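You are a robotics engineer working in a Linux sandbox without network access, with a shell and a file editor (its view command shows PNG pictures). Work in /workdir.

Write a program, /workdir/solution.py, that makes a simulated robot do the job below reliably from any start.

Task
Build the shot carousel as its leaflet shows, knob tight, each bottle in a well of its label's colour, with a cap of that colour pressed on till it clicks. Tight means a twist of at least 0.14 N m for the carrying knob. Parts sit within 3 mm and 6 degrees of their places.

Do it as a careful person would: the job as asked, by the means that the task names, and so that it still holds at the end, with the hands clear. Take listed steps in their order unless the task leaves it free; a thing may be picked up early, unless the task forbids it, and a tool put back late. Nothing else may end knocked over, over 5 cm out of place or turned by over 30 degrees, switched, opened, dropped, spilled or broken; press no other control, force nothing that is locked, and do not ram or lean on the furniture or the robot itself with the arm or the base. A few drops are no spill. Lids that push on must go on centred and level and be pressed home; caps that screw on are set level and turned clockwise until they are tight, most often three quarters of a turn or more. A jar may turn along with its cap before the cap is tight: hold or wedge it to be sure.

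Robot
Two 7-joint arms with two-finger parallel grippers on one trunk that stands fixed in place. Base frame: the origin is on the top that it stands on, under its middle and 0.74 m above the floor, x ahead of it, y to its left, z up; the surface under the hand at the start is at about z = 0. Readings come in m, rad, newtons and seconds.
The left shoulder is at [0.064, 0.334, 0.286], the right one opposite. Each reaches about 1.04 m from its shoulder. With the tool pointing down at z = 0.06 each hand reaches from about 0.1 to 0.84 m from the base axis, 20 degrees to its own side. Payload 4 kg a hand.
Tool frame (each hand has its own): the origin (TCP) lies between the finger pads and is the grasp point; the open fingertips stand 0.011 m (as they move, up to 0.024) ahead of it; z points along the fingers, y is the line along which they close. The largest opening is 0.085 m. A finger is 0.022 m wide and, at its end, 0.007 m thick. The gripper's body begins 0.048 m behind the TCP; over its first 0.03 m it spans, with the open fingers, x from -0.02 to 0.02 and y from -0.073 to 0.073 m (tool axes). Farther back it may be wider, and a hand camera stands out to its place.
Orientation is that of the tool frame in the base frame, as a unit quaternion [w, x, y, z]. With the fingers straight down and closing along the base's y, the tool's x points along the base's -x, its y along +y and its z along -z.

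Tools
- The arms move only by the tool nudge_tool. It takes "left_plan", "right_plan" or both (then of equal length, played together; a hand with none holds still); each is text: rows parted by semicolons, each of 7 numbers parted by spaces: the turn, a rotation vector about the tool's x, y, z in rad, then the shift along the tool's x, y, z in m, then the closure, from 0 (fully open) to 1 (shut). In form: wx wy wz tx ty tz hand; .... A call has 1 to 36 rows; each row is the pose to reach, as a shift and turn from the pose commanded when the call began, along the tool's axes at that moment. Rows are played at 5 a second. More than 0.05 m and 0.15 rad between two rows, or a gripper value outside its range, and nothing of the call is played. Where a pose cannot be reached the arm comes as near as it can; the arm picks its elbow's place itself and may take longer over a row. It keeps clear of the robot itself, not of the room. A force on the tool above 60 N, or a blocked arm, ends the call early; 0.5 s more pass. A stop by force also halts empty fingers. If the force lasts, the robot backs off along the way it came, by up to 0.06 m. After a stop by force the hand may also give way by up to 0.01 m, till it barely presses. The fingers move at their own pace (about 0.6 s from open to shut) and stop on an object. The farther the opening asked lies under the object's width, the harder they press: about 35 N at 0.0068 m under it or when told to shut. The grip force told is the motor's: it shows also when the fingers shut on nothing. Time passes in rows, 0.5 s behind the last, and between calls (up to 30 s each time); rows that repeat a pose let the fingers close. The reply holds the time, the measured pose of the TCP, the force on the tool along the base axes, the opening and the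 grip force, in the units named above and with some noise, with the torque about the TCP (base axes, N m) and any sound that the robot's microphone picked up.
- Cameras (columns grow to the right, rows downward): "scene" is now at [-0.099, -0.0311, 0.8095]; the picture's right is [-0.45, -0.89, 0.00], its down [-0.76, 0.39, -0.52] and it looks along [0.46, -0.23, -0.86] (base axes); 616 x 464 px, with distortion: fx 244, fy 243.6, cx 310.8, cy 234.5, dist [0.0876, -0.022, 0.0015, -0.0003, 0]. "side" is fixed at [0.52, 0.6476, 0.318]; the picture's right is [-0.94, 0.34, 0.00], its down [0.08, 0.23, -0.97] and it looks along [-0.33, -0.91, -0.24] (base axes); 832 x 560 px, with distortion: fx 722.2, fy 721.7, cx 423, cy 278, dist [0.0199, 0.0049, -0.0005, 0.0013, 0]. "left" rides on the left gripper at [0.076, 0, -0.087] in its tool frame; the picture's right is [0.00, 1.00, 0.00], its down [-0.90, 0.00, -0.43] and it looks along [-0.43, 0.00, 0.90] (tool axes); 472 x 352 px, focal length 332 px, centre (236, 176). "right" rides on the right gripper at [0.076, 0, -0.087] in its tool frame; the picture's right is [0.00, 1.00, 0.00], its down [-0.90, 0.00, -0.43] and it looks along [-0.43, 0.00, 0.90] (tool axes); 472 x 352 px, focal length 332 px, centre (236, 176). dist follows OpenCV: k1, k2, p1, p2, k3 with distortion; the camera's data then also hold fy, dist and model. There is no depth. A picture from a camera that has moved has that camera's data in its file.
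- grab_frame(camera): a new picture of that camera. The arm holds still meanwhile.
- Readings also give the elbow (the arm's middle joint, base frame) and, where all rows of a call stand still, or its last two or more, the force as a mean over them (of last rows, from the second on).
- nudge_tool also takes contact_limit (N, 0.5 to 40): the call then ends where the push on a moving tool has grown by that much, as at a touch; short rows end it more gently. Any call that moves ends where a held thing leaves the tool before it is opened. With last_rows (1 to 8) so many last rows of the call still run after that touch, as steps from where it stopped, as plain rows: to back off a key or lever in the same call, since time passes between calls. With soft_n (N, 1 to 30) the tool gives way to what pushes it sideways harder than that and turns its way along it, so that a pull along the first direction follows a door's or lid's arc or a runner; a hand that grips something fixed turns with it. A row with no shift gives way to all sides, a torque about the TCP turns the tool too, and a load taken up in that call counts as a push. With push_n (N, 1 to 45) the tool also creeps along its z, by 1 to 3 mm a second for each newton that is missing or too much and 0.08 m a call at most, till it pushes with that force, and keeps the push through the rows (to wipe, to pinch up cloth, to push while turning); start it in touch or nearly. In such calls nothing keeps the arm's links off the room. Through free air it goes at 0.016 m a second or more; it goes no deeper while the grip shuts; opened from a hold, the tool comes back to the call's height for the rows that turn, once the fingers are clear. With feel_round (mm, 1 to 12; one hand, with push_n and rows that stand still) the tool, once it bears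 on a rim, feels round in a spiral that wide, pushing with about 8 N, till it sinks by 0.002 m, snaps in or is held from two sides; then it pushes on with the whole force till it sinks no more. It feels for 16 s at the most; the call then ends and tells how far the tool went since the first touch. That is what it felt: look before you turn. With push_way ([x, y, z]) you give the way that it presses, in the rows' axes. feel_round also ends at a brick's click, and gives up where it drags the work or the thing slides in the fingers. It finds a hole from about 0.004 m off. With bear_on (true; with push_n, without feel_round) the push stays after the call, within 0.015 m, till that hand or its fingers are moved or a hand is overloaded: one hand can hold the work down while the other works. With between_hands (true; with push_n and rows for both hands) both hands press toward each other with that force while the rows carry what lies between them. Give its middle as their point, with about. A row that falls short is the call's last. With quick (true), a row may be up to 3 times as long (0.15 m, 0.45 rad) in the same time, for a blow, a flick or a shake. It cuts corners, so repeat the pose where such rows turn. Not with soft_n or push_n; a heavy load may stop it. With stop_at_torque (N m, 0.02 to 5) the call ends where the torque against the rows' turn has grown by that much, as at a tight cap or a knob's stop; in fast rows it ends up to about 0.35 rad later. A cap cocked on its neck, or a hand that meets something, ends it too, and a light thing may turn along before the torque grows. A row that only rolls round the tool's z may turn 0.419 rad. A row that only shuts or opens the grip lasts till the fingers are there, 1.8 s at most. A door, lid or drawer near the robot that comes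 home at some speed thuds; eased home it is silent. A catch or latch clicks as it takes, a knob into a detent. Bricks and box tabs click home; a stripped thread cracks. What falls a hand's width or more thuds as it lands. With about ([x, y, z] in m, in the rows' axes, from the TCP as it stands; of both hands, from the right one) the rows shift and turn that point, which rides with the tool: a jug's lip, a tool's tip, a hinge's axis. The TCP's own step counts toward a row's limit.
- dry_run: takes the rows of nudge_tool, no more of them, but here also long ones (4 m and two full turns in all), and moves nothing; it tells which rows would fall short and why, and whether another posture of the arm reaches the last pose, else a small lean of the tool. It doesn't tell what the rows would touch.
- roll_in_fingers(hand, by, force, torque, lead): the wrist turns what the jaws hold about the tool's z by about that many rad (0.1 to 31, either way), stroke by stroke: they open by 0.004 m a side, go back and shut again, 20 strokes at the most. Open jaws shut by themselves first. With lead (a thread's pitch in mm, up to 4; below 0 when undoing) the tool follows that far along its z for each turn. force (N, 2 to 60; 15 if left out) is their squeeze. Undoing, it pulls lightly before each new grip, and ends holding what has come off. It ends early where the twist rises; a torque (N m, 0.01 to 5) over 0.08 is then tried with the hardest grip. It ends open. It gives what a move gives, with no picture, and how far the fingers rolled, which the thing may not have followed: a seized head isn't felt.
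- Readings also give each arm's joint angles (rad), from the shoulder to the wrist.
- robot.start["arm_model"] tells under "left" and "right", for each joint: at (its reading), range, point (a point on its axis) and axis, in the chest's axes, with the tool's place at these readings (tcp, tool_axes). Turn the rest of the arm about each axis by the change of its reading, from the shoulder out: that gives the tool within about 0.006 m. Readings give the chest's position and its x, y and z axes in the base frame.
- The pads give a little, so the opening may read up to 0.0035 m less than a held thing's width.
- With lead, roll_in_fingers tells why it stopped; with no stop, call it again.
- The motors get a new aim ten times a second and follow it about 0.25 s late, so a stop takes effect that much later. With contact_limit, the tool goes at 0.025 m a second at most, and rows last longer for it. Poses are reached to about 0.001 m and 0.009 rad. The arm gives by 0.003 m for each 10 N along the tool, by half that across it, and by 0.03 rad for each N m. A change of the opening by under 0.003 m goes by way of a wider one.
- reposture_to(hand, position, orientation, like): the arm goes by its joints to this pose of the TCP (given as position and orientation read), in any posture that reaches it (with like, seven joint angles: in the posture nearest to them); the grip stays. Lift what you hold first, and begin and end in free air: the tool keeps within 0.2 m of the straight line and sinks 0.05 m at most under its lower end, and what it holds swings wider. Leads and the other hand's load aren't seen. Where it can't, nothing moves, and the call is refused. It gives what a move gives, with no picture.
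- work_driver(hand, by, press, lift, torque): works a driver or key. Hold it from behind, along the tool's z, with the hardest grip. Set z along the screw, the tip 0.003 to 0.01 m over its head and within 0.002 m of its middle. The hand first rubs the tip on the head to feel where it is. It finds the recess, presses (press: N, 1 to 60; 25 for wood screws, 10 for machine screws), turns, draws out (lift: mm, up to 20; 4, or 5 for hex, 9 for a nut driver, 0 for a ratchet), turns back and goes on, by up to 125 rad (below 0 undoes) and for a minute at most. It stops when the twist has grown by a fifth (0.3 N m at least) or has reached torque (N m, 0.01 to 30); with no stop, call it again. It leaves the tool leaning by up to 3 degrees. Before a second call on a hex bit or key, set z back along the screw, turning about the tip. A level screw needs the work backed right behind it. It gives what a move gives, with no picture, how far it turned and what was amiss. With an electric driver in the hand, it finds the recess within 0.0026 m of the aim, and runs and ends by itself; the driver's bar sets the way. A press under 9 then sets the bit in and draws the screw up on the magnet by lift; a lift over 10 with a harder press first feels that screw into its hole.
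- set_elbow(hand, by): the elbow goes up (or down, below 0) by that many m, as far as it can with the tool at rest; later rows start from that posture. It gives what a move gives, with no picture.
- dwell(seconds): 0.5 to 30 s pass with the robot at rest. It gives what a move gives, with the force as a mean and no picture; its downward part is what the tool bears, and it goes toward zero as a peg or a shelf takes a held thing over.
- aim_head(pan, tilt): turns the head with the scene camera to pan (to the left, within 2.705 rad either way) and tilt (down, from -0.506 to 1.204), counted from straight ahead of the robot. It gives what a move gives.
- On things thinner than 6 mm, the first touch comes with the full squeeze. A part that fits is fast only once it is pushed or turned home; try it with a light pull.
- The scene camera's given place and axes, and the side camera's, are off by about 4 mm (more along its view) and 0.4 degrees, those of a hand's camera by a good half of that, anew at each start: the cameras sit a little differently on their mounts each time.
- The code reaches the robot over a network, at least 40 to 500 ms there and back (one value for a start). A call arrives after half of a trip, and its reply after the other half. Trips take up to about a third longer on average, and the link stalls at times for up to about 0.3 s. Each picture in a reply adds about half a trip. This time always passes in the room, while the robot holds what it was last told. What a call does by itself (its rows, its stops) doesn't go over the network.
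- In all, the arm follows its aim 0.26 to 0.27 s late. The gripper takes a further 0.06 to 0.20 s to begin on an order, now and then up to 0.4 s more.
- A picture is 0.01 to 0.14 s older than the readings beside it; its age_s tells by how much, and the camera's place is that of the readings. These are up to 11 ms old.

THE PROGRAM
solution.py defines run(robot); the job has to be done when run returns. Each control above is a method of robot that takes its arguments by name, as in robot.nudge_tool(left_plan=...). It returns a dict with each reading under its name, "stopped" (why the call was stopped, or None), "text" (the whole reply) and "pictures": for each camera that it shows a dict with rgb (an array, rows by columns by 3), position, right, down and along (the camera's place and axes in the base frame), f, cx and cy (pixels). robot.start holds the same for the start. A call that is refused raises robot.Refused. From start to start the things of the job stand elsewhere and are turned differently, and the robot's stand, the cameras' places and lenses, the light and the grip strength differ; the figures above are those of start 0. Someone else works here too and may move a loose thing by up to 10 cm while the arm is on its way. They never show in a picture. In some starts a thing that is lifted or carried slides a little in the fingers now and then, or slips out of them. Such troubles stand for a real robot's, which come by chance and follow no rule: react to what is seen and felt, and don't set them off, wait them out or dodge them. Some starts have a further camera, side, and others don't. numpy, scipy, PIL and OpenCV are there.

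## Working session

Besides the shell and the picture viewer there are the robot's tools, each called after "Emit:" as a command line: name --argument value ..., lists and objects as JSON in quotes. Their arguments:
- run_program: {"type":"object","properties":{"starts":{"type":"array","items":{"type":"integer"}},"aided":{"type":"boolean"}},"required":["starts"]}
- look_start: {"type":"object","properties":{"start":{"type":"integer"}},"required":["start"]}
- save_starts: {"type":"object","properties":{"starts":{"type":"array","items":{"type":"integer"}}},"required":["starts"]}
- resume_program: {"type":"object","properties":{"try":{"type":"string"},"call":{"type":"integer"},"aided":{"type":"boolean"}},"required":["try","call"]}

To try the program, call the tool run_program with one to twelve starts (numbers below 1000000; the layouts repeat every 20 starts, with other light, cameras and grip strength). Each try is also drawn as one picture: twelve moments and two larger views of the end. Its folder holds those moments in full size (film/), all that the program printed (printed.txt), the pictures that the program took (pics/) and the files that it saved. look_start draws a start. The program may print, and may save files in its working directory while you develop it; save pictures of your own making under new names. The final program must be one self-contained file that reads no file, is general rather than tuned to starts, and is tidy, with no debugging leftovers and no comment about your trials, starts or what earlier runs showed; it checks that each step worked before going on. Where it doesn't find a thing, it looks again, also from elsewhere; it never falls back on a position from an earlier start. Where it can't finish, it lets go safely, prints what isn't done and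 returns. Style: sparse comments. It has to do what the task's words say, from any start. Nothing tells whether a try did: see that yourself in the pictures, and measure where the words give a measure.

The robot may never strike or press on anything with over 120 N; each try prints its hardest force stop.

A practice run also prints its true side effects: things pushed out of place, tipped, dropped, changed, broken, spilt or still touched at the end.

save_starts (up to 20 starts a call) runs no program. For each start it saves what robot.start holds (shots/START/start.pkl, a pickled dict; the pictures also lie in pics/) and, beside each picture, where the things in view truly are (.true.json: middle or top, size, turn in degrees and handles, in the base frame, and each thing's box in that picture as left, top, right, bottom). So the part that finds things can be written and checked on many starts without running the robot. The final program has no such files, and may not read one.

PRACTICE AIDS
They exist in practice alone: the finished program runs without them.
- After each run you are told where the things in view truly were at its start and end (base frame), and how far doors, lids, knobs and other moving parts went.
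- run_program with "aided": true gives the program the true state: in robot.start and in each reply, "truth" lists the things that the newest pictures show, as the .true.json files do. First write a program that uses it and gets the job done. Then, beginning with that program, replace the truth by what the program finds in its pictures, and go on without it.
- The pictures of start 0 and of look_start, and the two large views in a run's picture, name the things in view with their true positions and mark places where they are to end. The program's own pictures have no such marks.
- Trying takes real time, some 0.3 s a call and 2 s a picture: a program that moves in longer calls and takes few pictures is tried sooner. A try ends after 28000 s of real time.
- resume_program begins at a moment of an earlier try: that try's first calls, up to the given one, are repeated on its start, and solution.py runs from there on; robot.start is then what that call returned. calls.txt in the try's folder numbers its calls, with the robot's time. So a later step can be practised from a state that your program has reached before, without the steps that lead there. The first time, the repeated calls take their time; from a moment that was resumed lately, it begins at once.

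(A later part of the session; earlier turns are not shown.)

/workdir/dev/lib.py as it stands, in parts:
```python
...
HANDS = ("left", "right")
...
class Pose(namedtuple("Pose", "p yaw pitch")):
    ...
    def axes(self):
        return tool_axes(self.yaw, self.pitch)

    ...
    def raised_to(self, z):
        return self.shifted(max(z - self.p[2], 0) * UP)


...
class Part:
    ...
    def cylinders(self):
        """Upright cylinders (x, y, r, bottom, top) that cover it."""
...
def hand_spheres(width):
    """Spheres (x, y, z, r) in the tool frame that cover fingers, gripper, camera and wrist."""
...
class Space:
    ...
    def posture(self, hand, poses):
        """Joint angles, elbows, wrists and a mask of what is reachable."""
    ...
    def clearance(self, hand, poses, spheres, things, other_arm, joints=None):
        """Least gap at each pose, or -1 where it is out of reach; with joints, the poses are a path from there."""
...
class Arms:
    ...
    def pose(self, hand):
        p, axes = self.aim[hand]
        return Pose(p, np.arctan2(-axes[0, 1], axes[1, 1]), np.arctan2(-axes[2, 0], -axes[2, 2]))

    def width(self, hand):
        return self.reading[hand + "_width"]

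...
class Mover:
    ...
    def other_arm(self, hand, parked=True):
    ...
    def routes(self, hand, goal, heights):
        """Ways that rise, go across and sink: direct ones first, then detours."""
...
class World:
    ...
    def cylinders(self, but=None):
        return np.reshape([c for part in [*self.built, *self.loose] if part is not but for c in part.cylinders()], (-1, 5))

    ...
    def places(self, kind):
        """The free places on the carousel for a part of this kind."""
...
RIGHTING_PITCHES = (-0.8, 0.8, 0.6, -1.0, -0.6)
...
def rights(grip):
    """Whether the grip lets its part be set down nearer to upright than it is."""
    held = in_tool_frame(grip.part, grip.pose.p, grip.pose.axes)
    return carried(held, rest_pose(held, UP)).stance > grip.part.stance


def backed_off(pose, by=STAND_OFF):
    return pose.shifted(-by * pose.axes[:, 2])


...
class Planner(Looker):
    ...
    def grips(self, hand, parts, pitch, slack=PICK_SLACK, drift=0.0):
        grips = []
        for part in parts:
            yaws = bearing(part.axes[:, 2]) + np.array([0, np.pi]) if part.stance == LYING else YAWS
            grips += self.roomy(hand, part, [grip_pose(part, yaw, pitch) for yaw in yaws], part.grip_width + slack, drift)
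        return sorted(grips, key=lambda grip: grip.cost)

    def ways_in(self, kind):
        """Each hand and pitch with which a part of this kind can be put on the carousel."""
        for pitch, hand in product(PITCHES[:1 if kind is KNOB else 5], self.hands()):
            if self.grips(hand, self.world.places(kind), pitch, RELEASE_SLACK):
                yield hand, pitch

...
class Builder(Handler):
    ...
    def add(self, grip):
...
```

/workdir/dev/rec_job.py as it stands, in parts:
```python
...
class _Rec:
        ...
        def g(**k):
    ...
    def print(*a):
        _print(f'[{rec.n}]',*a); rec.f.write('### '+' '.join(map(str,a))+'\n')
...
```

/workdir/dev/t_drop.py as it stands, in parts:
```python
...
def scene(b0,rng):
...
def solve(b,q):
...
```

```bash
cd /workdir && cat > /tmp/c.py <<'E'
from t_drop import *
b,q=scene(0,np.random.default_rng(20)); print(q.middle,q.axes[:,2],b.space.room)
for h in HANDS:
    for pitch in (*RIGHTING_PITCHES,0):
        G=b.grips(h,[q],pitch); print(h,pitch,[(round(g.pose.yaw,2),rights(g)) for g in G])
print(list(b.ways_in(q.kind)),b.world.places(q.kind)[0].p,b.world.built[0].p)
for n in (37,125,145):
    b,q=scene(n%20,np.random.default_rng(n)); ap=b.approach
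    def approach(g):
        try: return ap(g)
        except Trouble:
            h=g.hand; goal=backed_off(g.pose); print(n,h,goal,b.arms.pose(h),b.robot.log[-6:],b.space.posture(h,[goal,goal.raised_to(.14),goal.raised_to(.2),goal.raised_to(.3)])[0],sep='\n  ')
            setting=hand_spheres(b.arms.width(h)),np.add(b.world.cylinders(),[0,0,.012,0,.008]),b.other_arm(h,False)
            for legs in list(b.routes(h,goal,[.14,.22]))[:6]: print((b.space.clearance(h,list(chain(*legs)),*setting)*1000).round().astype(int).tolist())
            raise
    b.approach=approach; solve(b,q)
E
dev/py /tmp/c.py | sed 's/-1000/X/g; s/, /,/g'
```

```text
[ 0.2183 -0.5483  0.0154] [-0.0579  0.9983  0.    ] Room(right=np.float64(-0.6759999999999993),back=np.float64(0.7359999999999993),leaflet_front=np.float64(0.5359999999999995),leaflet_right=np.float64(-0.2879999999999989),left=np.float64(0.226))
left -0.8 []
left 0.8 []
left 0.6 []
left -1.0 []
left -0.6 []
left 0 []
right -0.8 []
right 0.8 []
right 0.6 []
right -1.0 []
right -0.6 []
right 0 []
[('left',0.0),('right',-0.2),('left',-0.2),('right',0.2),('left',0.2),('right',-0.4),('left',-0.4),('right',0.4),('left',0.4)] [ 0.2154 -0.2219  0.107 ] [ 0.183 -0.168  0.   ]
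37
  right
  Pose(p=array([0.1361,0.1188,0.0932]),yaw=np.float64(4.352072554182841),pitch=0.8)
  Pose(p=array([0.1735,0.019 ,0.3029]),yaw=np.float64(-2.031365170060193),pitch=np.float64(0.6095257483500126))
  ['RP6']
  [[ 1.3399  1.1872  0.      0.8261 -0.0988  1.9226 -0.1246]
 [ 1.3399  1.1274  0.      0.8036 -0.1022  2.0044 -0.1335]
 [ 1.3399  1.0674  0.      0.7386 -0.1094  2.1287 -0.1485]
 [ 1.3399  1.0274  0.      0.5048 -0.1376  2.4005 -0.1922]]
[139,123,83,70,57,44,36,26,X,X,19,21]
[139,110,74,X,X,X,X,X,X,X,X,X,19,21]
[139,133,122,110,92,72,53,35,22,22,25,29,32,36,40,45,37,27,19,16,X,X,19,21]
[139,135,131,127,121,114,106,95,84,84,85,87,89,88,66,50,36,27,22,X,X,X,X,X,X,X,19,21]
[139,132,110,87,65,43,22,4,-1,8,8,-17,-17,-4,16,35,54,62,65,50,31,X,X,19,21]
[139,137,122,106,92,79,69,59,54,54,49,48,50,59,72,87,103,73,52,X,X,X,X,X,X,X,19,21]
125
  right
  Pose(p=array([0.16  ,0.1826,0.0932]),yaw=np.float64(0.5234405418705951),pitch=-0.8)
  Pose(p=array([0.1477,0.1886,0.26  ]),yaw=np.float64(-2.2411668536829263),pitch=np.float64(-0.09989929068700266))
  ['r5','r6','r7','r6','r6','RP2']
  [[ 1.1324  1.2322  0.      0.7189 -0.4428  1.8627  2.5537]
 [ 1.1324  1.1752  0.      0.6935 -0.455   1.937   2.516 ]
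 [ 1.1324  1.1211  0.      0.6192 -0.4811  2.0516  2.4524]
 [ 1.1324  1.1136  0.      0.3163 -0.5943  2.3192  2.2583]]
[23,18,11,4,-1,-6,-11,-25,-39,-46,-42,-30,-3,22,51,51,43,34]
[23,17,11,4,-1,-6,-17,-31,-45,-52,-48,-36,-9,15,X,X,X,X,45,52,42,34]
[23,39,50,59,71,81,57,35,18,18,57,63,38,17,2,-12,-18,-16,-4,15,31,51,51,43,34]
[23,40,52,62,74,87,85,73,73,89,61,36,15,-1,-15,-21,-20,-9,8,21,X,X,X,X,45,52,42,34]
[23,47,70,92,79,66,51,41,30,17,8,15,9,9,-5,-8,-22,-13,10,26,47,61,44,33,31,39,43,51,51,43,34]
[23,48,72,96,84,67,54,47,48,56,62,67,67,36,4,2,22,66,86,78,56,39,28,26,32,35,X,X,X,X,45,52,42,34]
145
  right
  Pose(p=array([0.16  ,0.1826,0.0932]),yaw=np.float64(0.5234379560496369),pitch=-0.8)
  Pose(p=array([0.1476,0.1886,0.26  ]),yaw=np.float64(-2.2411739214781132),pitch=np.float64(-0.09990467026092331))
  ['r5','r6','r6','r6','r6','RP1']
  [[ 1.1324  1.2322  0.      0.7189 -0.4428  1.8627  2.5537]
 [ 1.1324  1.1752  0.      0.6935 -0.455   1.937   2.516 ]
 [ 1.1324  1.1211  0.      0.6192 -0.4811  2.0516  2.4524]
 [ 1.1324  1.1136  0.      0.3163 -0.5943  2.3192  2.2583]]
[23,18,11,4,-1,-6,-11,-25,-39,-46,-42,-30,-3,22,51,51,47,36]
[23,17,11,4,-1,-6,-17,-31,-45,-52,-48,-36,-9,15,X,X,X,X,45,53,46,36]
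[23,39,50,59,71,81,57,35,18,18,57,60,38,17,2,-12,-18,-16,-4,15,31,51,51,47,36]
[23,40,52,62,74,87,85,73,73,89,61,36,15,-1,-15,-21,-20,-9,8,21,X,X,X,X,45,53,46,36]
[23,47,70,92,75,61,51,41,38,24,12,14,20,20,-11,-8,-22,-13,7,26,47,61,44,33,31,39,43,51,51,47,36]
[23,48,72,96,84,67,54,47,48,56,62,67,67,36,4,2,22,66,86,78,56,39,28,26,32,35,X,X,X,X,45,53,46,36]
```

```bash
cd /workdir && wc -l src/*.py
```

```text
   99 src/a_head.py
  195 src/b_parts.py
  357 src/c_vision.py
  172 src/d_space.py
  125 src/e_arms.py
   89 src/f_moves.py
  134 src/g_world.py
  132 src/h_look.py
  154 src/i_plan.py
  343 src/j_job.py
 1800 total
```

```bash
cd /workdir && cat src/a_head.py src/b_parts.py src/d_space.py src/e_arms.py
```

```text
"""Builds the shot carousel: ring, turntable, sleeve, knob, bottles, then caps."""
from collections import namedtuple
from dataclasses import dataclass, field
from itertools import chain, islice, product

import cv2
import numpy as np
from scipy import ndimage
from scipy.optimize import least_squares
from scipy.spatial.transform import Rotation

HANDS = ("left", "right")
UP = np.array([0.0, 0.0, 1.0])
TAU = 2 * np.pi
MM = 0.001
YAWS = np.arange(24) * TAU / 24
MOST_STEPS = 20

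OPEN = 0.0853
PAD_HALF = 0.011
PICK_SLACK, RELEASE_SLACK = 0.016, 0.01
OVER_SPINDLE = 0.1055  # lowest TCP with the palm clear of the spindle's tip
# Convex pieces of a finger, as sections: distance behind the tip, half width, inner and outer face.
FINGER_SHAPE = np.array([[(0, 11, 0, 8), (38, 11, 0, 8)], [(6, 8, 7, 13), (45, 8, 2, 15)], [(38, 15, 3, 22), (70, 20, 8, 45)]]) * MM
CAMERA_AT = np.array([0.076, 0.0, -0.087])
CAMERA_AIM = np.array([-0.34, 0.0, 0.94])
UPPER_ARM, FOREARM, WRIST_TO_TCP = 0.4208, 0.3143, 0.3095


class Trouble(Exception):
    """A step did not work, but may at another try."""


class Impasse(Exception):
    """The job cannot go on."""


def norm(v):
    return np.linalg.norm(v, axis=-1)


def unit(v):
    return v / np.maximum(norm(v), 1e-12)[..., None]


def wrap(angle):
    return (angle + np.pi) % TAU - np.pi


def turn(rotvec):
    return Rotation.from_rotvec(rotvec).as_matrix()


def turn_z(angle):
    return turn(np.multiply.outer(angle, UP))


def turn_y(angle):
    return turn(np.multiply.outer(angle, [0.0, 1.0, 0.0]))


def heading(angle):
    return np.stack([np.cos(angle), np.sin(angle), np.zeros_like(angle)], axis=-1)


def bearing(v):
    return np.arctan2(v[..., 1], v[..., 0])


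def tool_axes(yaw, pitch):
    """Fingers down, camera facing yaw; pitch swings the fingers the way that the camera faces."""
    return turn_z(yaw) @ turn_y(np.pi - np.asarray(pitch))


def at_height(point, z):
    return np.array([point[0], point[1], z])


def tip_reach(width):
    """How far the fingertips stand ahead of the TCP at this opening."""
    return np.interp(width, [0, 0.017, 0.034, 0.051, 0.068, OPEN], [0.024, 0.0244, 0.0232, 0.021, 0.0168, 0.0108])


class Pose(namedtuple("Pose", "p yaw pitch")):
    @property
    def axes(self):
        return tool_axes(self.yaw, self.pitch)

    def shifted(self, by):
        return Pose(self.p + by, self.yaw, self.pitch)

    def raised_to(self, z):
        return self.shifted(max(z - self.p[2], 0) * UP)


def frames(poses):
    return np.array([q.p for q in poses]), tool_axes([q.yaw for q in poses], [q.pitch for q in poses])


# ---------------------------------------------------------------- the kit

WOOD = np.array([5.2, 0.13, 0.45], np.float32)
# Least and greatest lightness, hue and saturation, counted from the table's.
COLOURS = {
    "black": ((-9, -0.17, -9), (-0.2, 0.07, -0.18)),
    "brown": ((-9, 0.01, -0.4), (0.02, 0.4, 0.05)),
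    "white": ((-0.8, -0.24, -9), (9, 0.1, -0.14)),
    "pale": ((-0.25, -0.22, -0.36), (9, 0.08, 0.06)),
    "wooden": ((-1.1, -0.22, -0.36), (9, 0.28, 0.25)),
    "dark": ((-9, -0.15, -0.36), (-0.2, 0.32, 9)),
    "yellow": ((-0.5, -0.35, -0.15), (9, -0.02, 9)),
    "green": ((-9, -9, -0.2), (9, -0.15, 9)),
    "orange": ((-9, 0.03, 0.03), (0.15, 9, 9)),
    "light orange": ((-0.7, -0.12, -0.28), (9, 0.4, 9)),
    "green well": ((-9, -9, -0.34), (9, -0.06, 9)),
    "orange well": ((-9, -0.14, -0.34), (9, 9, 9)),
}


class Kind:
    """A turned shape. Its profile, further circles and painted bands are (radius, height) in mm.

    Rim is the profile's clearest corner. Grip is the width in the fingers and how low their tips go;
    side grip is the width and the height at which it is taken when it lies.
    """

    def __init__(self, name, count, profile, paint, grip, side_grip=None, marks=(), rim=-1, least_support=0.42):
        self.name, self.count, self.least_support = name, count, least_support
        self.profile = np.array(profile) * MM
        self.circles = np.array([*profile, *marks]) * MM
        self.paint = [(colour, np.array(bands) * MM) for colour, *bands in paint]
        self.flank_colour, self.flank_bands = self.paint[-1]
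        self.rim = self.profile[rim]
        self.grip_width, self.grip_height = np.array(grip) * MM
        self.side_width, self.side_height = np.array(side_grip or grip) * MM
        self.topples = side_grip is not None
        self.radius, self.height = self.profile.max(axis=0)

    def radius_at(self, z):
        return np.interp(z, self.profile[:, 1], self.profile[:, 0], left=-1, right=-1)


def bottle_kind(name, count, label, juice):
    return Kind(name, count, [(17.1, 0), (17.9, 52.5), (11.2, 66.6), (11.2, 82.5), (10.3, 83.9)],
                [("white", (7, 84.2)), (juice, (14.6, 60)), (label, (17.6, 23), (17.9, 49))], (23, 67), (35.6, 38), [(17.8, 20.6)])


def cap_kind(colour, count, top):
    return Kind(colour + " cap", count, [(15.4, 0), (15.4, 16.3), (14.5, 18)],
                [(top, (4, 18.3), (11, 18.3), (13.8, -0.3)), (colour, (15.5, 9))], (31, 5), (31, 18.5), [(12.3, 0)], least_support=0.5)


FOOT = Kind("foot", 1, [(75, 0), (75, 15), (71.3, 20), (6, 20), (6, 135), (4.3, 135), (3.2, 150)],
            [("brown", (45, 20.5), (62, 20.5))], (12, 110), rim=1, least_support=0.36)
RING = Kind("bearing ring", 1, [(27.9, 0), (27.9, 12)], [("black", (18, 12.5))], (55.3, 3), (55.3, 17.5), [(7.4, 12)])
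TURNTABLE = Kind("turntable", 1, [(105.8, 0), (105.8, 6), (17, 6), (17, 54)],
                 [("white", (102, 6.5))], (34, 31), marks=[(6.4, 54)], rim=1, least_support=0.3)
SLEEVE = Kind("sleeve", 1, [(13.9, 0), (13.9, 49.4)],
              [("pale", (10.2, 49.8)), ("dark", (3.5, 49.8)), ("wooden", (14, 12), (14, 38))], (28, 24), (28, 32), [(6.6, 0), (6.6, 49.4)])
KNOB = Kind("knob", 1, [(14.5, 0), (11, 15.7), (17.4, 23.5), (17.4, 37), (13.8, 42)],
            [("brown", (4, 42.5), (11, 42.5), (17.5, 30), (13, 8), (10, -0.3))], (35.5, 18), (35.5, 31), [(4.3, 0)], least_support=0.35)
BOTTLE = {"green": bottle_kind("ginger bottle", 4, "green", "yellow"),
          "orange": bottle_kind("turmeric bottle", 3, "orange", "light orange")}
CAP = {"green": cap_kind("green", 4, "green"), "orange": cap_kind("orange", 3, "light orange")}
KINDS = [FOOT, TURNTABLE, *BOTTLE.values(), SLEEVE, KNOB, RING, *CAP.values()]

STACK = {RING: 0.02, TURNTABLE: 0.032, SLEEVE: 0.086, KNOB: 0.1443}
LEAFLET_ORDER = [*STACK, *BOTTLE.values(), *CAP.values()]
REVERSIBLE = (RING, SLEEVE)
KNOB_LEAD, KNOB_TURN, KNOB_TORQUE = 1.25 * MM, 38.0, 0.26
CAP_SEAT = 0.069
UPRIGHT, LYING, INVERTED = 1, 0, -1
WELL_COLOURS = ["green", "orange", "green", "orange", "green", "orange", "green"]
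WELL_ANGLES = np.arange(7) * TAU / 7
WELL_CIRCLE, WELL_INNER, WELL_OUTER, WELL_FLOOR, WELL_TOP = np.array([62.9, 20, 23.9, 6, 23.6]) * MM


@dataclass(eq=False)
class Part:
    """p is the middle of its underside; the last of its axes runs from there to its top."""
    kind: Kind
    p: np.ndarray
    axes: np.ndarray = field(default_factory=lambda: np.eye(3))

    def point(self, height):
        return self.p + height * self.axes[:, 2]

    @property
    def middle(self):
        return self.point(self.kind.height / 2)

    @property
    def stance(self):
        return round(self.axes[2, 2])

    @property
    def has_heading(self):
        return self.kind is TURNTABLE or self.stance == LYING

    @property
    def grip_width(self):
        return self.kind.side_width if self.stance == LYING else self.kind.grip_width

    @property
    def spot(self):
        """The point under its middle, level with its lowest edge."""
        radii, heights = self.kind.profile.T
        return at_height(self.middle, self.p[2] + (heights * self.axes[2, 2] - radii * norm(self.axes[2, :2])).min())

    @property
    def footprint(self):
        return self.kind.radius if self.stance == UPRIGHT else np.hypot(self.kind.radius, self.kind.height / 2)

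    def put_on(self, spot):
        return Part(self.kind, self.p + spot - self.spot, self.axes)

    def flipped(self):
        return Part(self.kind, self.point(self.kind.height), self.axes @ turn_y(np.pi))

    def wells(self, height):
        return self.point(height) + WELL_CIRCLE * heading(WELL_ANGLES) @ self.axes.T

    def spun(self, angle):
        return Part(self.kind, self.p, self.axes @ turn_z(angle))

    def moved(self, shift, swing):
        left, _, right = np.linalg.svd(swing @ self.axes)
        return Part(self.kind, swing @ self.p + shift, left @ right)

    def contains(self, points):
        local = (points - self.p) @ self.axes
        return np.hypot(local[..., 0], local[..., 1]) < self.kind.radius_at(local[..., 2]) - 0.1 * MM

    def circle(self, radius, centre):
        angles = np.linspace(0, TAU, int(np.clip(TAU * radius / 0.0025, 16, 110)), endpoint=False)
        return centre + radius * heading(angles) @ self.axes.T, heading(angles + TAU / 4) @ self.axes.T

    def outline(self, eye):
        """Runs of points and tangents along the edges that an eye may see."""
        runs = [self.circle(r, self.point(z)) for r, z in self.kind.circles]
        x, y, above = (eye - self.p) @ self.axes
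        for (r0, z0), (r1, z1) in zip(self.kind.profile, self.kind.profile[1:]):
            cosine = (r0 + (r1 - r0) * (above - z0) / max(z1 - z0, 1e-6)) / max(np.hypot(x, y), 1e-6)
            if z1 - z0 > 4 * MM and abs(cosine) < 0.9:
                for out in heading(np.arctan2(y, x) + np.arccos(cosine) * np.array([-1, 1])) @ self.axes.T:
                    runs.append(line(self.point(z0) + r0 * out, self.point(z1) + r1 * out))
        if self.kind is TURNTABLE:
            runs += [self.circle(r, well) for well in self.wells(WELL_TOP) for r in (WELL_INNER, WELL_OUTER)]
        return runs

    def band(self, radius, height, eye):
        """The points of a painted circle that face the eye and, on a lying part, the light."""
        points, tangents = self.circle(radius, self.point(height))
        normals = np.sign(height) * self.axes[:, 2]
        below, above = self.kind.radius_at([height - 0.1 * MM, height + 0.1 * MM])
        if abs(below - radius) < MM:
            normals = unit(np.cross(tangents, normals) + normals * (below - above) / (0.2 * MM))
        return points[((normals * unit(eye - points)).sum(axis=1) > 0.25) & ((normals[..., 2] > 0.4) | (self.stance != LYING))]

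    def patches(self, eye):
        for colour, bands in self.kind.paint:
            yield np.vstack([self.band(r, z, eye) for r, z in bands]), colour
        if self.kind is TURNTABLE:
            for well, colour in zip(self.wells(WELL_TOP), WELL_COLOURS):
                yield self.circle((WELL_INNER + WELL_OUTER) / 2, well)[0], colour + " well"

    def cylinders(self):
        """Upright cylinders (x, y, r, bottom, top) that cover it."""
        kind = self.kind
        if self.stance == LYING:
            heights = np.linspace(0.006, kind.height - 0.006, int(kind.height / 0.012) + 1)
            return [(*self.point(z)[:2], r + MM, 0, self.point(z)[2] + r) for z, r in zip(heights, kind.radius_at(heights))]
        pieces = [(max(r0, r1), z0, z1) for (r0, z0), (r1, z1) in zip(kind.profile, kind.profile[1:]) if z1 > z0]
        if kind is TURNTABLE:
            pieces.append((WELL_CIRCLE + WELL_OUTER, WELL_FLOOR, WELL_TOP))
        return [(*self.p[:2], r, *sorted(self.point(z)[2] for z in ends)) for r, *ends in pieces]

    def gap_to(self, other):
        """The level distance between those pieces of the two that stand at the same height."""
        a, b = np.array(self.cylinders())[:, None], np.array(other.cylinders())
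        beside = np.minimum(a[..., 4], b[:, 4]) - np.maximum(a[..., 3], b[:, 3]) > 0
        return (norm(a[..., :2] - b[:, :2]) - a[..., 2] - b[:, 2]).min(initial=1.0, where=beside)

    def spheres(self):
        radii = np.arange(self.kind.radius, 0, -0.02)
        points = [self.circle(r, self.point(z))[0][::5] for r, z in [*self.kind.profile, *((r, 0) for r in radii)]]
        return np.pad(np.vstack(points), ((0, 0), (0, 1)), constant_values=0.002)


def line(a, b):
    points = np.linspace(a, b, int(norm(np.subtract(b, a)) / 0.0025) + 2)[1:-1]
    return points, np.broadcast_to(unit(np.subtract(b, a)), points.shape)


# ---------------------------------------------------------------- reach and clearance

def hand_spheres(width):
    """Spheres (x, y, z, r) in the tool frame that cover fingers, gripper, camera and wrist."""
    tip, half = tip_reach(width), width / 2
    s = []
    for side in (-1, 1):
        for back in np.arange(0.004, 0.04, 0.007):
            s += [(x, side * (half + 0.004), tip - back, 0.004) for x in (-0.0075, 0, 0.0075)]
        s += [(0, side * (half + 0.008), tip - back, 0.006) for back in (0.017, 0.025, 0.033)]
        for x in (-0.007, 0.007):
            s += [(x, side * (half + out), tip - back, 0.009)
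                  for out, back in ((0.009, 0.045), (0.017, 0.049), (0.023, 0.055), (0.025, 0.066))]
    span = 0.053 + 0.1 * width
    s += [(x, y, z, 0.012) for x in (-0.009, 0.009) for y in np.linspace(-span, span, 9) for z in (-0.06, -0.082)]
    s += [(-0.046, y, z, 0.016) for y in (-0.02, 0, 0.02) for z in (-0.102, -0.127)]
    s += [(0.082, y, -0.1, 0.022) for y in (-0.01, 0.01)] + [(0.052, 0, -0.117, 0.012)]
    s += [(0.055, y, -0.165, 0.022) for y in (-0.027, 0, 0.027)]
    s += [(0, 0, z, 0.042) for z in (-0.112, -0.14, -0.17, -0.2, -0.235)]
    s += [(0, 0, -0.275, 0.05), (0, 0, -WRIST_TO_TCP, 0.055)]
    return np.array(s)


def sphere_chain(a, b, count, radius):
    return np.c_[np.linspace(a, b, count), np.full(count, radius)]


def cylinder_distance(points, cylinders):
    """Distance to the nearest of the upright cylinders (x, y, r, bottom, top)."""
    c = np.asarray(cylinders, float).reshape(-1, 5)
    out = np.hypot(points[..., 0, None] - c[:, 0], points[..., 1, None] - c[:, 1]) - c[:, 2]
    over = np.maximum(points[..., 2, None] - c[:, 4], c[:, 3] - points[..., 2, None])
    gap = np.hypot(np.maximum(out, 0), np.maximum(over, 0)) + np.minimum(np.maximum(out, over), 0)
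    return gap.min(axis=-1, initial=1.0)


@dataclass
class Room:
    """The corner that the table stands in, the leaflet, and the line left of which other things stand."""
    right: float
    back: float
    leaflet_front: float
    leaflet_right: float
    left: float = 2.0

    def distance(self, points):
        x, y, z = np.moveaxis(points, -1, 0)
        leaflet = np.maximum.reduce([(self.leaflet_front - x) * 0.82 + z * 0.57, self.leaflet_right - y, z - 0.3])
        others = np.maximum(self.left - y, z - 0.16)
        return np.minimum.reduce([y - self.right - 0.008, self.back - x - 0.012, leaflet - 0.005, others])


class Chain:
    """An arm's joints, to foresee where the robot will put its elbow."""

    def __init__(self, model, chest):
        self.zero = np.array(model["at"])
        self.points = np.vstack([model["point"], model["tcp"]]) + chest
        self.hinges = unit(np.array(model["axis"]))
        self.tool = np.array(model["tool_axes"]).T

    def place(self, joints):
        frame, points, hinges = np.eye(3), [self.points[0]], []
        for hinge, swing, link in zip(self.hinges, turn(self.hinges * (joints - self.zero)[:, None]), np.diff(self.points, axis=0)):
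            hinges.append(frame @ hinge)
            frame = frame @ swing
            points.append(points[-1] + frame @ link)
        return np.array(points), np.array(hinges), frame @ self.tool

    def track(self, joints, poses):
        """The joint angles and the elbow's places along a path."""
        joints, found = np.array(joints), []
        for pose in poses:
            for _ in range(3):
                points, hinges, axes = self.place(joints)
                error = np.r_[pose.p - points[-1], Rotation.from_matrix(pose.axes @ axes.T).as_rotvec()]
                jacobian = np.hstack([np.cross(hinges, points[-1] - points[:-1]), hinges]).T
                joints = joints + jacobian.T @ np.linalg.solve(jacobian @ jacobian.T + 1e-4 * np.eye(6), error)
            found.append((joints, points[3]))
        return tuple(map(np.array, zip(*found)))


class Space:
    """Tells which tool poses an arm reaches with its elbow up, and how much room they leave."""

    def __init__(self, start):
        chest = np.array(start["chest position"])
        self.chain = {hand: Chain(start["arm_model"][hand], chest) for hand in HANDS}
        self.shoulder = {hand: at_height(chain.points[0], chain.points[1, 2]) for hand, chain in self.chain.items()}
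        self.stands = [(0.01, 0, 0.05, 0, 0.09)] + [(x, 0, 0.036, 0.08, 0.125) for x in (0.03, 0, -0.04, -0.08)]
        self.stands += [(0.06, y, 0.019, 0.08, 0.125) for y in (-0.014, 0.014)]
        for x, y, _ in self.shoulder.values():
            self.stands += [(x, y, 0.048, 0, 0.22), (x, y, 0.068, 0.22, 0.35)]
        self.pole = np.vstack([sphere_chain((-0.02, 0, 0.12), (-0.15, 0, 0.78), 22, 0.025), [-0.11, -0.02, 0.83, 0.08]])
        self.room = None

    def has_view(self, eye, point):
        return cylinder_distance(np.linspace(point, eye, 25)[1:], self.stands).min() > 0.012

    def posture(self, hand, poses):
        """Joint angles, elbows, wrists and a mask of what is reachable."""
        shoulder, (p, axes) = self.shoulder[hand], frames(poses)
        wrist = p - WRIST_TO_TCP * axes[:, :, 2]
        d = wrist - shoulder
        azimuth = bearing(d)
        bend = np.arccos(np.clip((norm(d) ** 2 - UPPER_ARM ** 2 - FOREARM ** 2) / (2 * UPPER_ARM * FOREARM), -1, 1))
        lean = np.arctan2(norm(d[:, :2]), d[:, 2]) - np.arctan2(FOREARM * np.sin(bend), UPPER_ARM + FOREARM * np.cos(bend))
        elbow = shoulder + UPPER_ARM * (turn_z(azimuth) @ turn_y(lean))[:, :, 2]
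        local = np.swapaxes(turn_z(azimuth) @ turn_y(lean + bend), 1, 2) @ axes
        swivel = np.arctan2(local[:, 1, 2], local[:, 0, 2])
        nod = np.arccos(np.clip(local[:, 2, 2], -1, 1))
        roll = np.arctan2(-local[:, 2, 1], local[:, 2, 0])
        sign = 1 if hand == "left" else -1
        joints = np.c_[-sign * azimuth, lean, 0 * lean, bend, sign * swivel, nod, sign * roll]
        ok = ((bend > 0.4) & (bend < 2.46) & (nod > 0.25) & (nod < 1.98) & (abs(roll) < 2.8)
              & (abs(swivel) < 1.75) & (abs(azimuth) < 2.2) & (norm(d[:, :2]) > 0.17))
        return joints, elbow, wrist, ok

    def gaps(self, p, axes, elbows, spheres, things, other_arm):
        """Least gap round the arm for each tool place and elbow."""
        balls, result = np.vstack([self.pole, other_arm]), []
        for tcp, tool, elbow in zip(p, axes, elbows):
            arm = np.vstack([np.c_[tcp + spheres[:, :3] @ tool.T, spheres[:, 3]],
                             sphere_chain(tcp - WRIST_TO_TCP * tool[:, 2], elbow, 6, 0.055), [*elbow, 0.07]])
            at, radius = arm[:, :3], arm[:, 3]
            near = balls[norm(balls[:, None, :3] - at[::6]).min(axis=1) < 0.25]
            to_balls = (norm(at[:, None] - near[:, :3]) - near[:, 3]).min(axis=1, initial=1.0)
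            to_table = np.where(radius > 0.0115, at[:, 2] - 0.003, 1.0)
            gaps = [self.room.distance(at), cylinder_distance(at, self.stands) - 0.006, to_balls - 0.015,
                    cylinder_distance(at, things) - 0.002, to_table]
            result.append((np.minimum.reduce(gaps) - radius).min())
        return np.array(result)

    def clearance(self, hand, poses, spheres, things, other_arm, joints=None):
        """Least gap at each pose, or -1 where it is out of reach; with joints, the poses are a path from there."""
        p, axes = frames(poses)
        _, elbows, _, ok = self.posture(hand, poses)
        if joints is not None:
            _, elbows = self.chain[hand].track(joints, poses)
        result = np.full(len(p), -1.0)
        result[ok] = self.gaps(p[ok], axes[ok], elbows[ok], spheres, things, other_arm)
        return result

    def swing_clearance(self, hand, joints, new_joints, spheres, things, other_arm):
        points, _, axes = map(np.array, zip(*map(self.chain[hand].place, np.linspace(joints, new_joints, 30))))
        return self.gaps(points[:, -1], axes, points[:, 3], spheres, things, other_arm)

    def wrist_offset(self, hand, pose):
        return (pose.p - WRIST_TO_TCP * pose.axes[:, 2] - self.shoulder[hand])[:2]

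    def roll(self, hand, pose):
        """How far the tool is turned anticlockwise from the middle of its range."""
        return wrap(pose.yaw - bearing(self.wrist_offset(hand, pose)) - np.pi)

    def effort(self, hand, here, pose):
        roll = self.roll(hand, pose)
        return 30 * norm(pose.p - here.p) + 3 * abs(roll - self.roll(hand, here)) + 2 * roll ** 2

    def sweep(self, hand, a, b):
        """Poses from a to b that keep the wrist off the shoulder and the roll within its range."""
        shoulder = self.shoulder[hand]
        ends = np.array([self.wrist_offset(hand, q) for q in (a, b)])
        rolls = np.array([self.roll(hand, q) for q in (a, b)]) + np.pi
        count = int(max(norm(b.p - a.p) / 0.025, abs(np.diff(rolls + bearing(ends))[0]) / 0.2, abs(b.pitch - a.pitch) / 0.08)) + 2
        line = np.linspace(*ends, count)
        line = unit(line) * np.maximum(norm(line), min(0.29, *norm(ends)))[:, None]
        yaws = bearing(line) + np.linspace(*rolls, count)
        pitches = np.linspace(a.pitch, b.pitch, count)
        xy = shoulder[:2] + line + WRIST_TO_TCP * tool_axes(yaws, pitches)[:, :2, 2]
        return [Pose(*q) for q in zip(np.c_[xy, np.linspace(a.p[2], b.p[2], count)], yaws, pitches)]


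# ---------------------------------------------------------------- motion

def eased(length):
    """Fractions of a way that is so many full-speed rows long, with a soft start and end."""
    count = 1
    while True:
        i = np.arange(count)
        speed = np.minimum.reduce([np.ones(count), 0.35 * (i + 1), 0.2 + 0.35 * i[::-1]])
        if speed.sum() >= length:
            return np.cumsum(speed) / speed.sum()
        count += 1


def timed(poses, step):
    """Rows (position, axes) along the poses."""
    p = np.array([q.p for q in poses])
    angles = np.c_[np.unwrap([q.yaw for q in poses]), [q.pitch for q in poses]]
    along = np.r_[0, np.cumsum(np.maximum(norm(np.diff(p, axis=0)) / step, norm(np.diff(angles, axis=0)) / 0.135) + 1e-9)]
    rows = np.array([np.interp(eased(along[-1]) * along[-1], along, v) for v in np.c_[p, angles].T]).T
    return [(row[:3], tool_axes(*row[3:])) for row in rows]


class Arms:
    """Sends poses in the base frame to the robot and keeps its newest readings."""

    def __init__(self, robot):
        self.robot = robot
        self.reading = robot.start
        self.aim = {hand: self.frame(hand) for hand in HANDS}
        self.closure = {hand: 0.0 for hand in HANDS}
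        self.heard = ""

    def frame(self, hand):
        w, x, y, z = self.reading[hand + "_orientation"]
        return np.array(self.reading[hand + "_position"]), Rotation.from_quat([x, y, z, w]).as_matrix()

    def pose(self, hand):
        p, axes = self.aim[hand]
        return Pose(p, np.arctan2(-axes[0, 1], axes[1, 1]), np.arctan2(-axes[2, 0], -axes[2, 2]))

    def width(self, hand):
        return self.reading[hand + "_width"]

    def joints(self, hand):
        return np.array(self.reading[hand + "_joint angles"])

    def force(self, hand):
        return np.array(self.reading[hand + "_force"])

    def call(self, control, **arguments):
        self.reading = getattr(self.robot, control)(**arguments)
        self.heard += " " + str(self.reading.get("heard") or "")
        return self.reading["stopped"]

    def plan(self, hand, rows):
        p, axes = self.aim[hand]
        lines, last = [], np.zeros(3)
        for q, r in rows:
            short = Rotation.from_matrix(axes.T @ r).as_rotvec()
            last = min((short + n * TAU * unit(short) for n in (0, -1, 1)), key=lambda v: norm(v - last))
            lines.append(" ".join(f"{v:.5f}" for v in [*last, *(q - p) @ axes, self.closure[hand]]))
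        return {hand + "_plan": "; ".join(lines)}

    def play(self, hand, rows, **options):
        """Plays the rows; returns why they ended early, or None."""
        for first in range(0, len(rows), 36):
            chunk = rows[first:first + 36]
            stopped = self.call("nudge_tool", **self.plan(hand, chunk), **options)
            p, axes = self.frame(hand)
            strayed = norm(p - chunk[-1][0]) > 0.005 or np.linalg.norm(axes - chunk[-1][1]) > 0.03
            self.aim[hand] = (p, axes) if stopped or strayed or "push_n" in options else chunk[-1]
            if stopped:
                return stopped
        return None

    def follow(self, hand, legs, step=0.045, **options):
        return self.play(hand, [row for leg in legs for row in timed(leg, step)], **options)

    def move(self, hand, pose, step=0.035, **options):
        return self.follow(hand, [[self.pose(hand), pose]], step, **options)

    def settle(self, hand, pose, within=0.6 * MM):
        """Goes to a nearby pose and trims what the joints' friction leaves over."""
        trim = np.zeros(3)
        for attempt in range(5):
            error = self.frame(hand)[0] - pose.p
            aimed = self.pose(hand)
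            if norm(error * [1, 1, 0.5]) < within and abs(wrap(aimed.yaw - pose.yaw)) + abs(aimed.pitch - pose.pitch) < 0.005:
                return
            if attempt or norm(aimed.p - pose.p) < 0.3 * MM:
                trim -= np.clip(0.6 * error, -1.5 * MM, 1.5 * MM)
            self.move(hand, pose.shifted(trim), step=0.02)

    def set_opening(self, hand, width):
        """Takes effect with the next move."""
        self.closure[hand] = float(np.clip(1 - width / OPEN, 0, 1))

    def grip(self, hand, width):
        self.set_opening(hand, width)
        self.play(hand, [self.aim[hand]])

    def press(self, hand, force, **options):
        down = -self.aim[hand][1][2]
        return self.play(hand, [self.aim[hand]] * 6, push_n=force, push_way=down.tolist(), **options)

    def twist(self, hand, angle, rate, **options):
        """Rolls the tool clockwise, at most by rate in a row. Returns whether a torque stopped it."""
        p, axes = self.aim[hand]
        return "torque" in str(self.play(hand, [(p, axes @ turn_z(angle * f)) for f in eased(abs(angle) / rate)], **options))

    def would_reach(self, hand, legs):
        poses = [q for leg in legs for q in leg[1:-1:3] + [leg[-1]]]
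        poses = [poses[i] for i in np.unique(np.linspace(0, len(poses) - 1, 36).round().astype(int))]
        return "would fall short" not in self.robot.dry_run(**self.plan(hand, [(q.p, q.axes) for q in poses]))["text"]

    def reposture(self, hand, pose, joints):
        x, y, z, w = Rotation.from_matrix(pose.axes).as_quat().tolist()
        try:
            self.call("reposture_to", hand=hand, position=pose.p.tolist(), orientation=[w, x, y, z], like=joints.tolist())
        except self.robot.Refused:
            return False
        self.aim[hand] = self.frame(hand)
        return True
```

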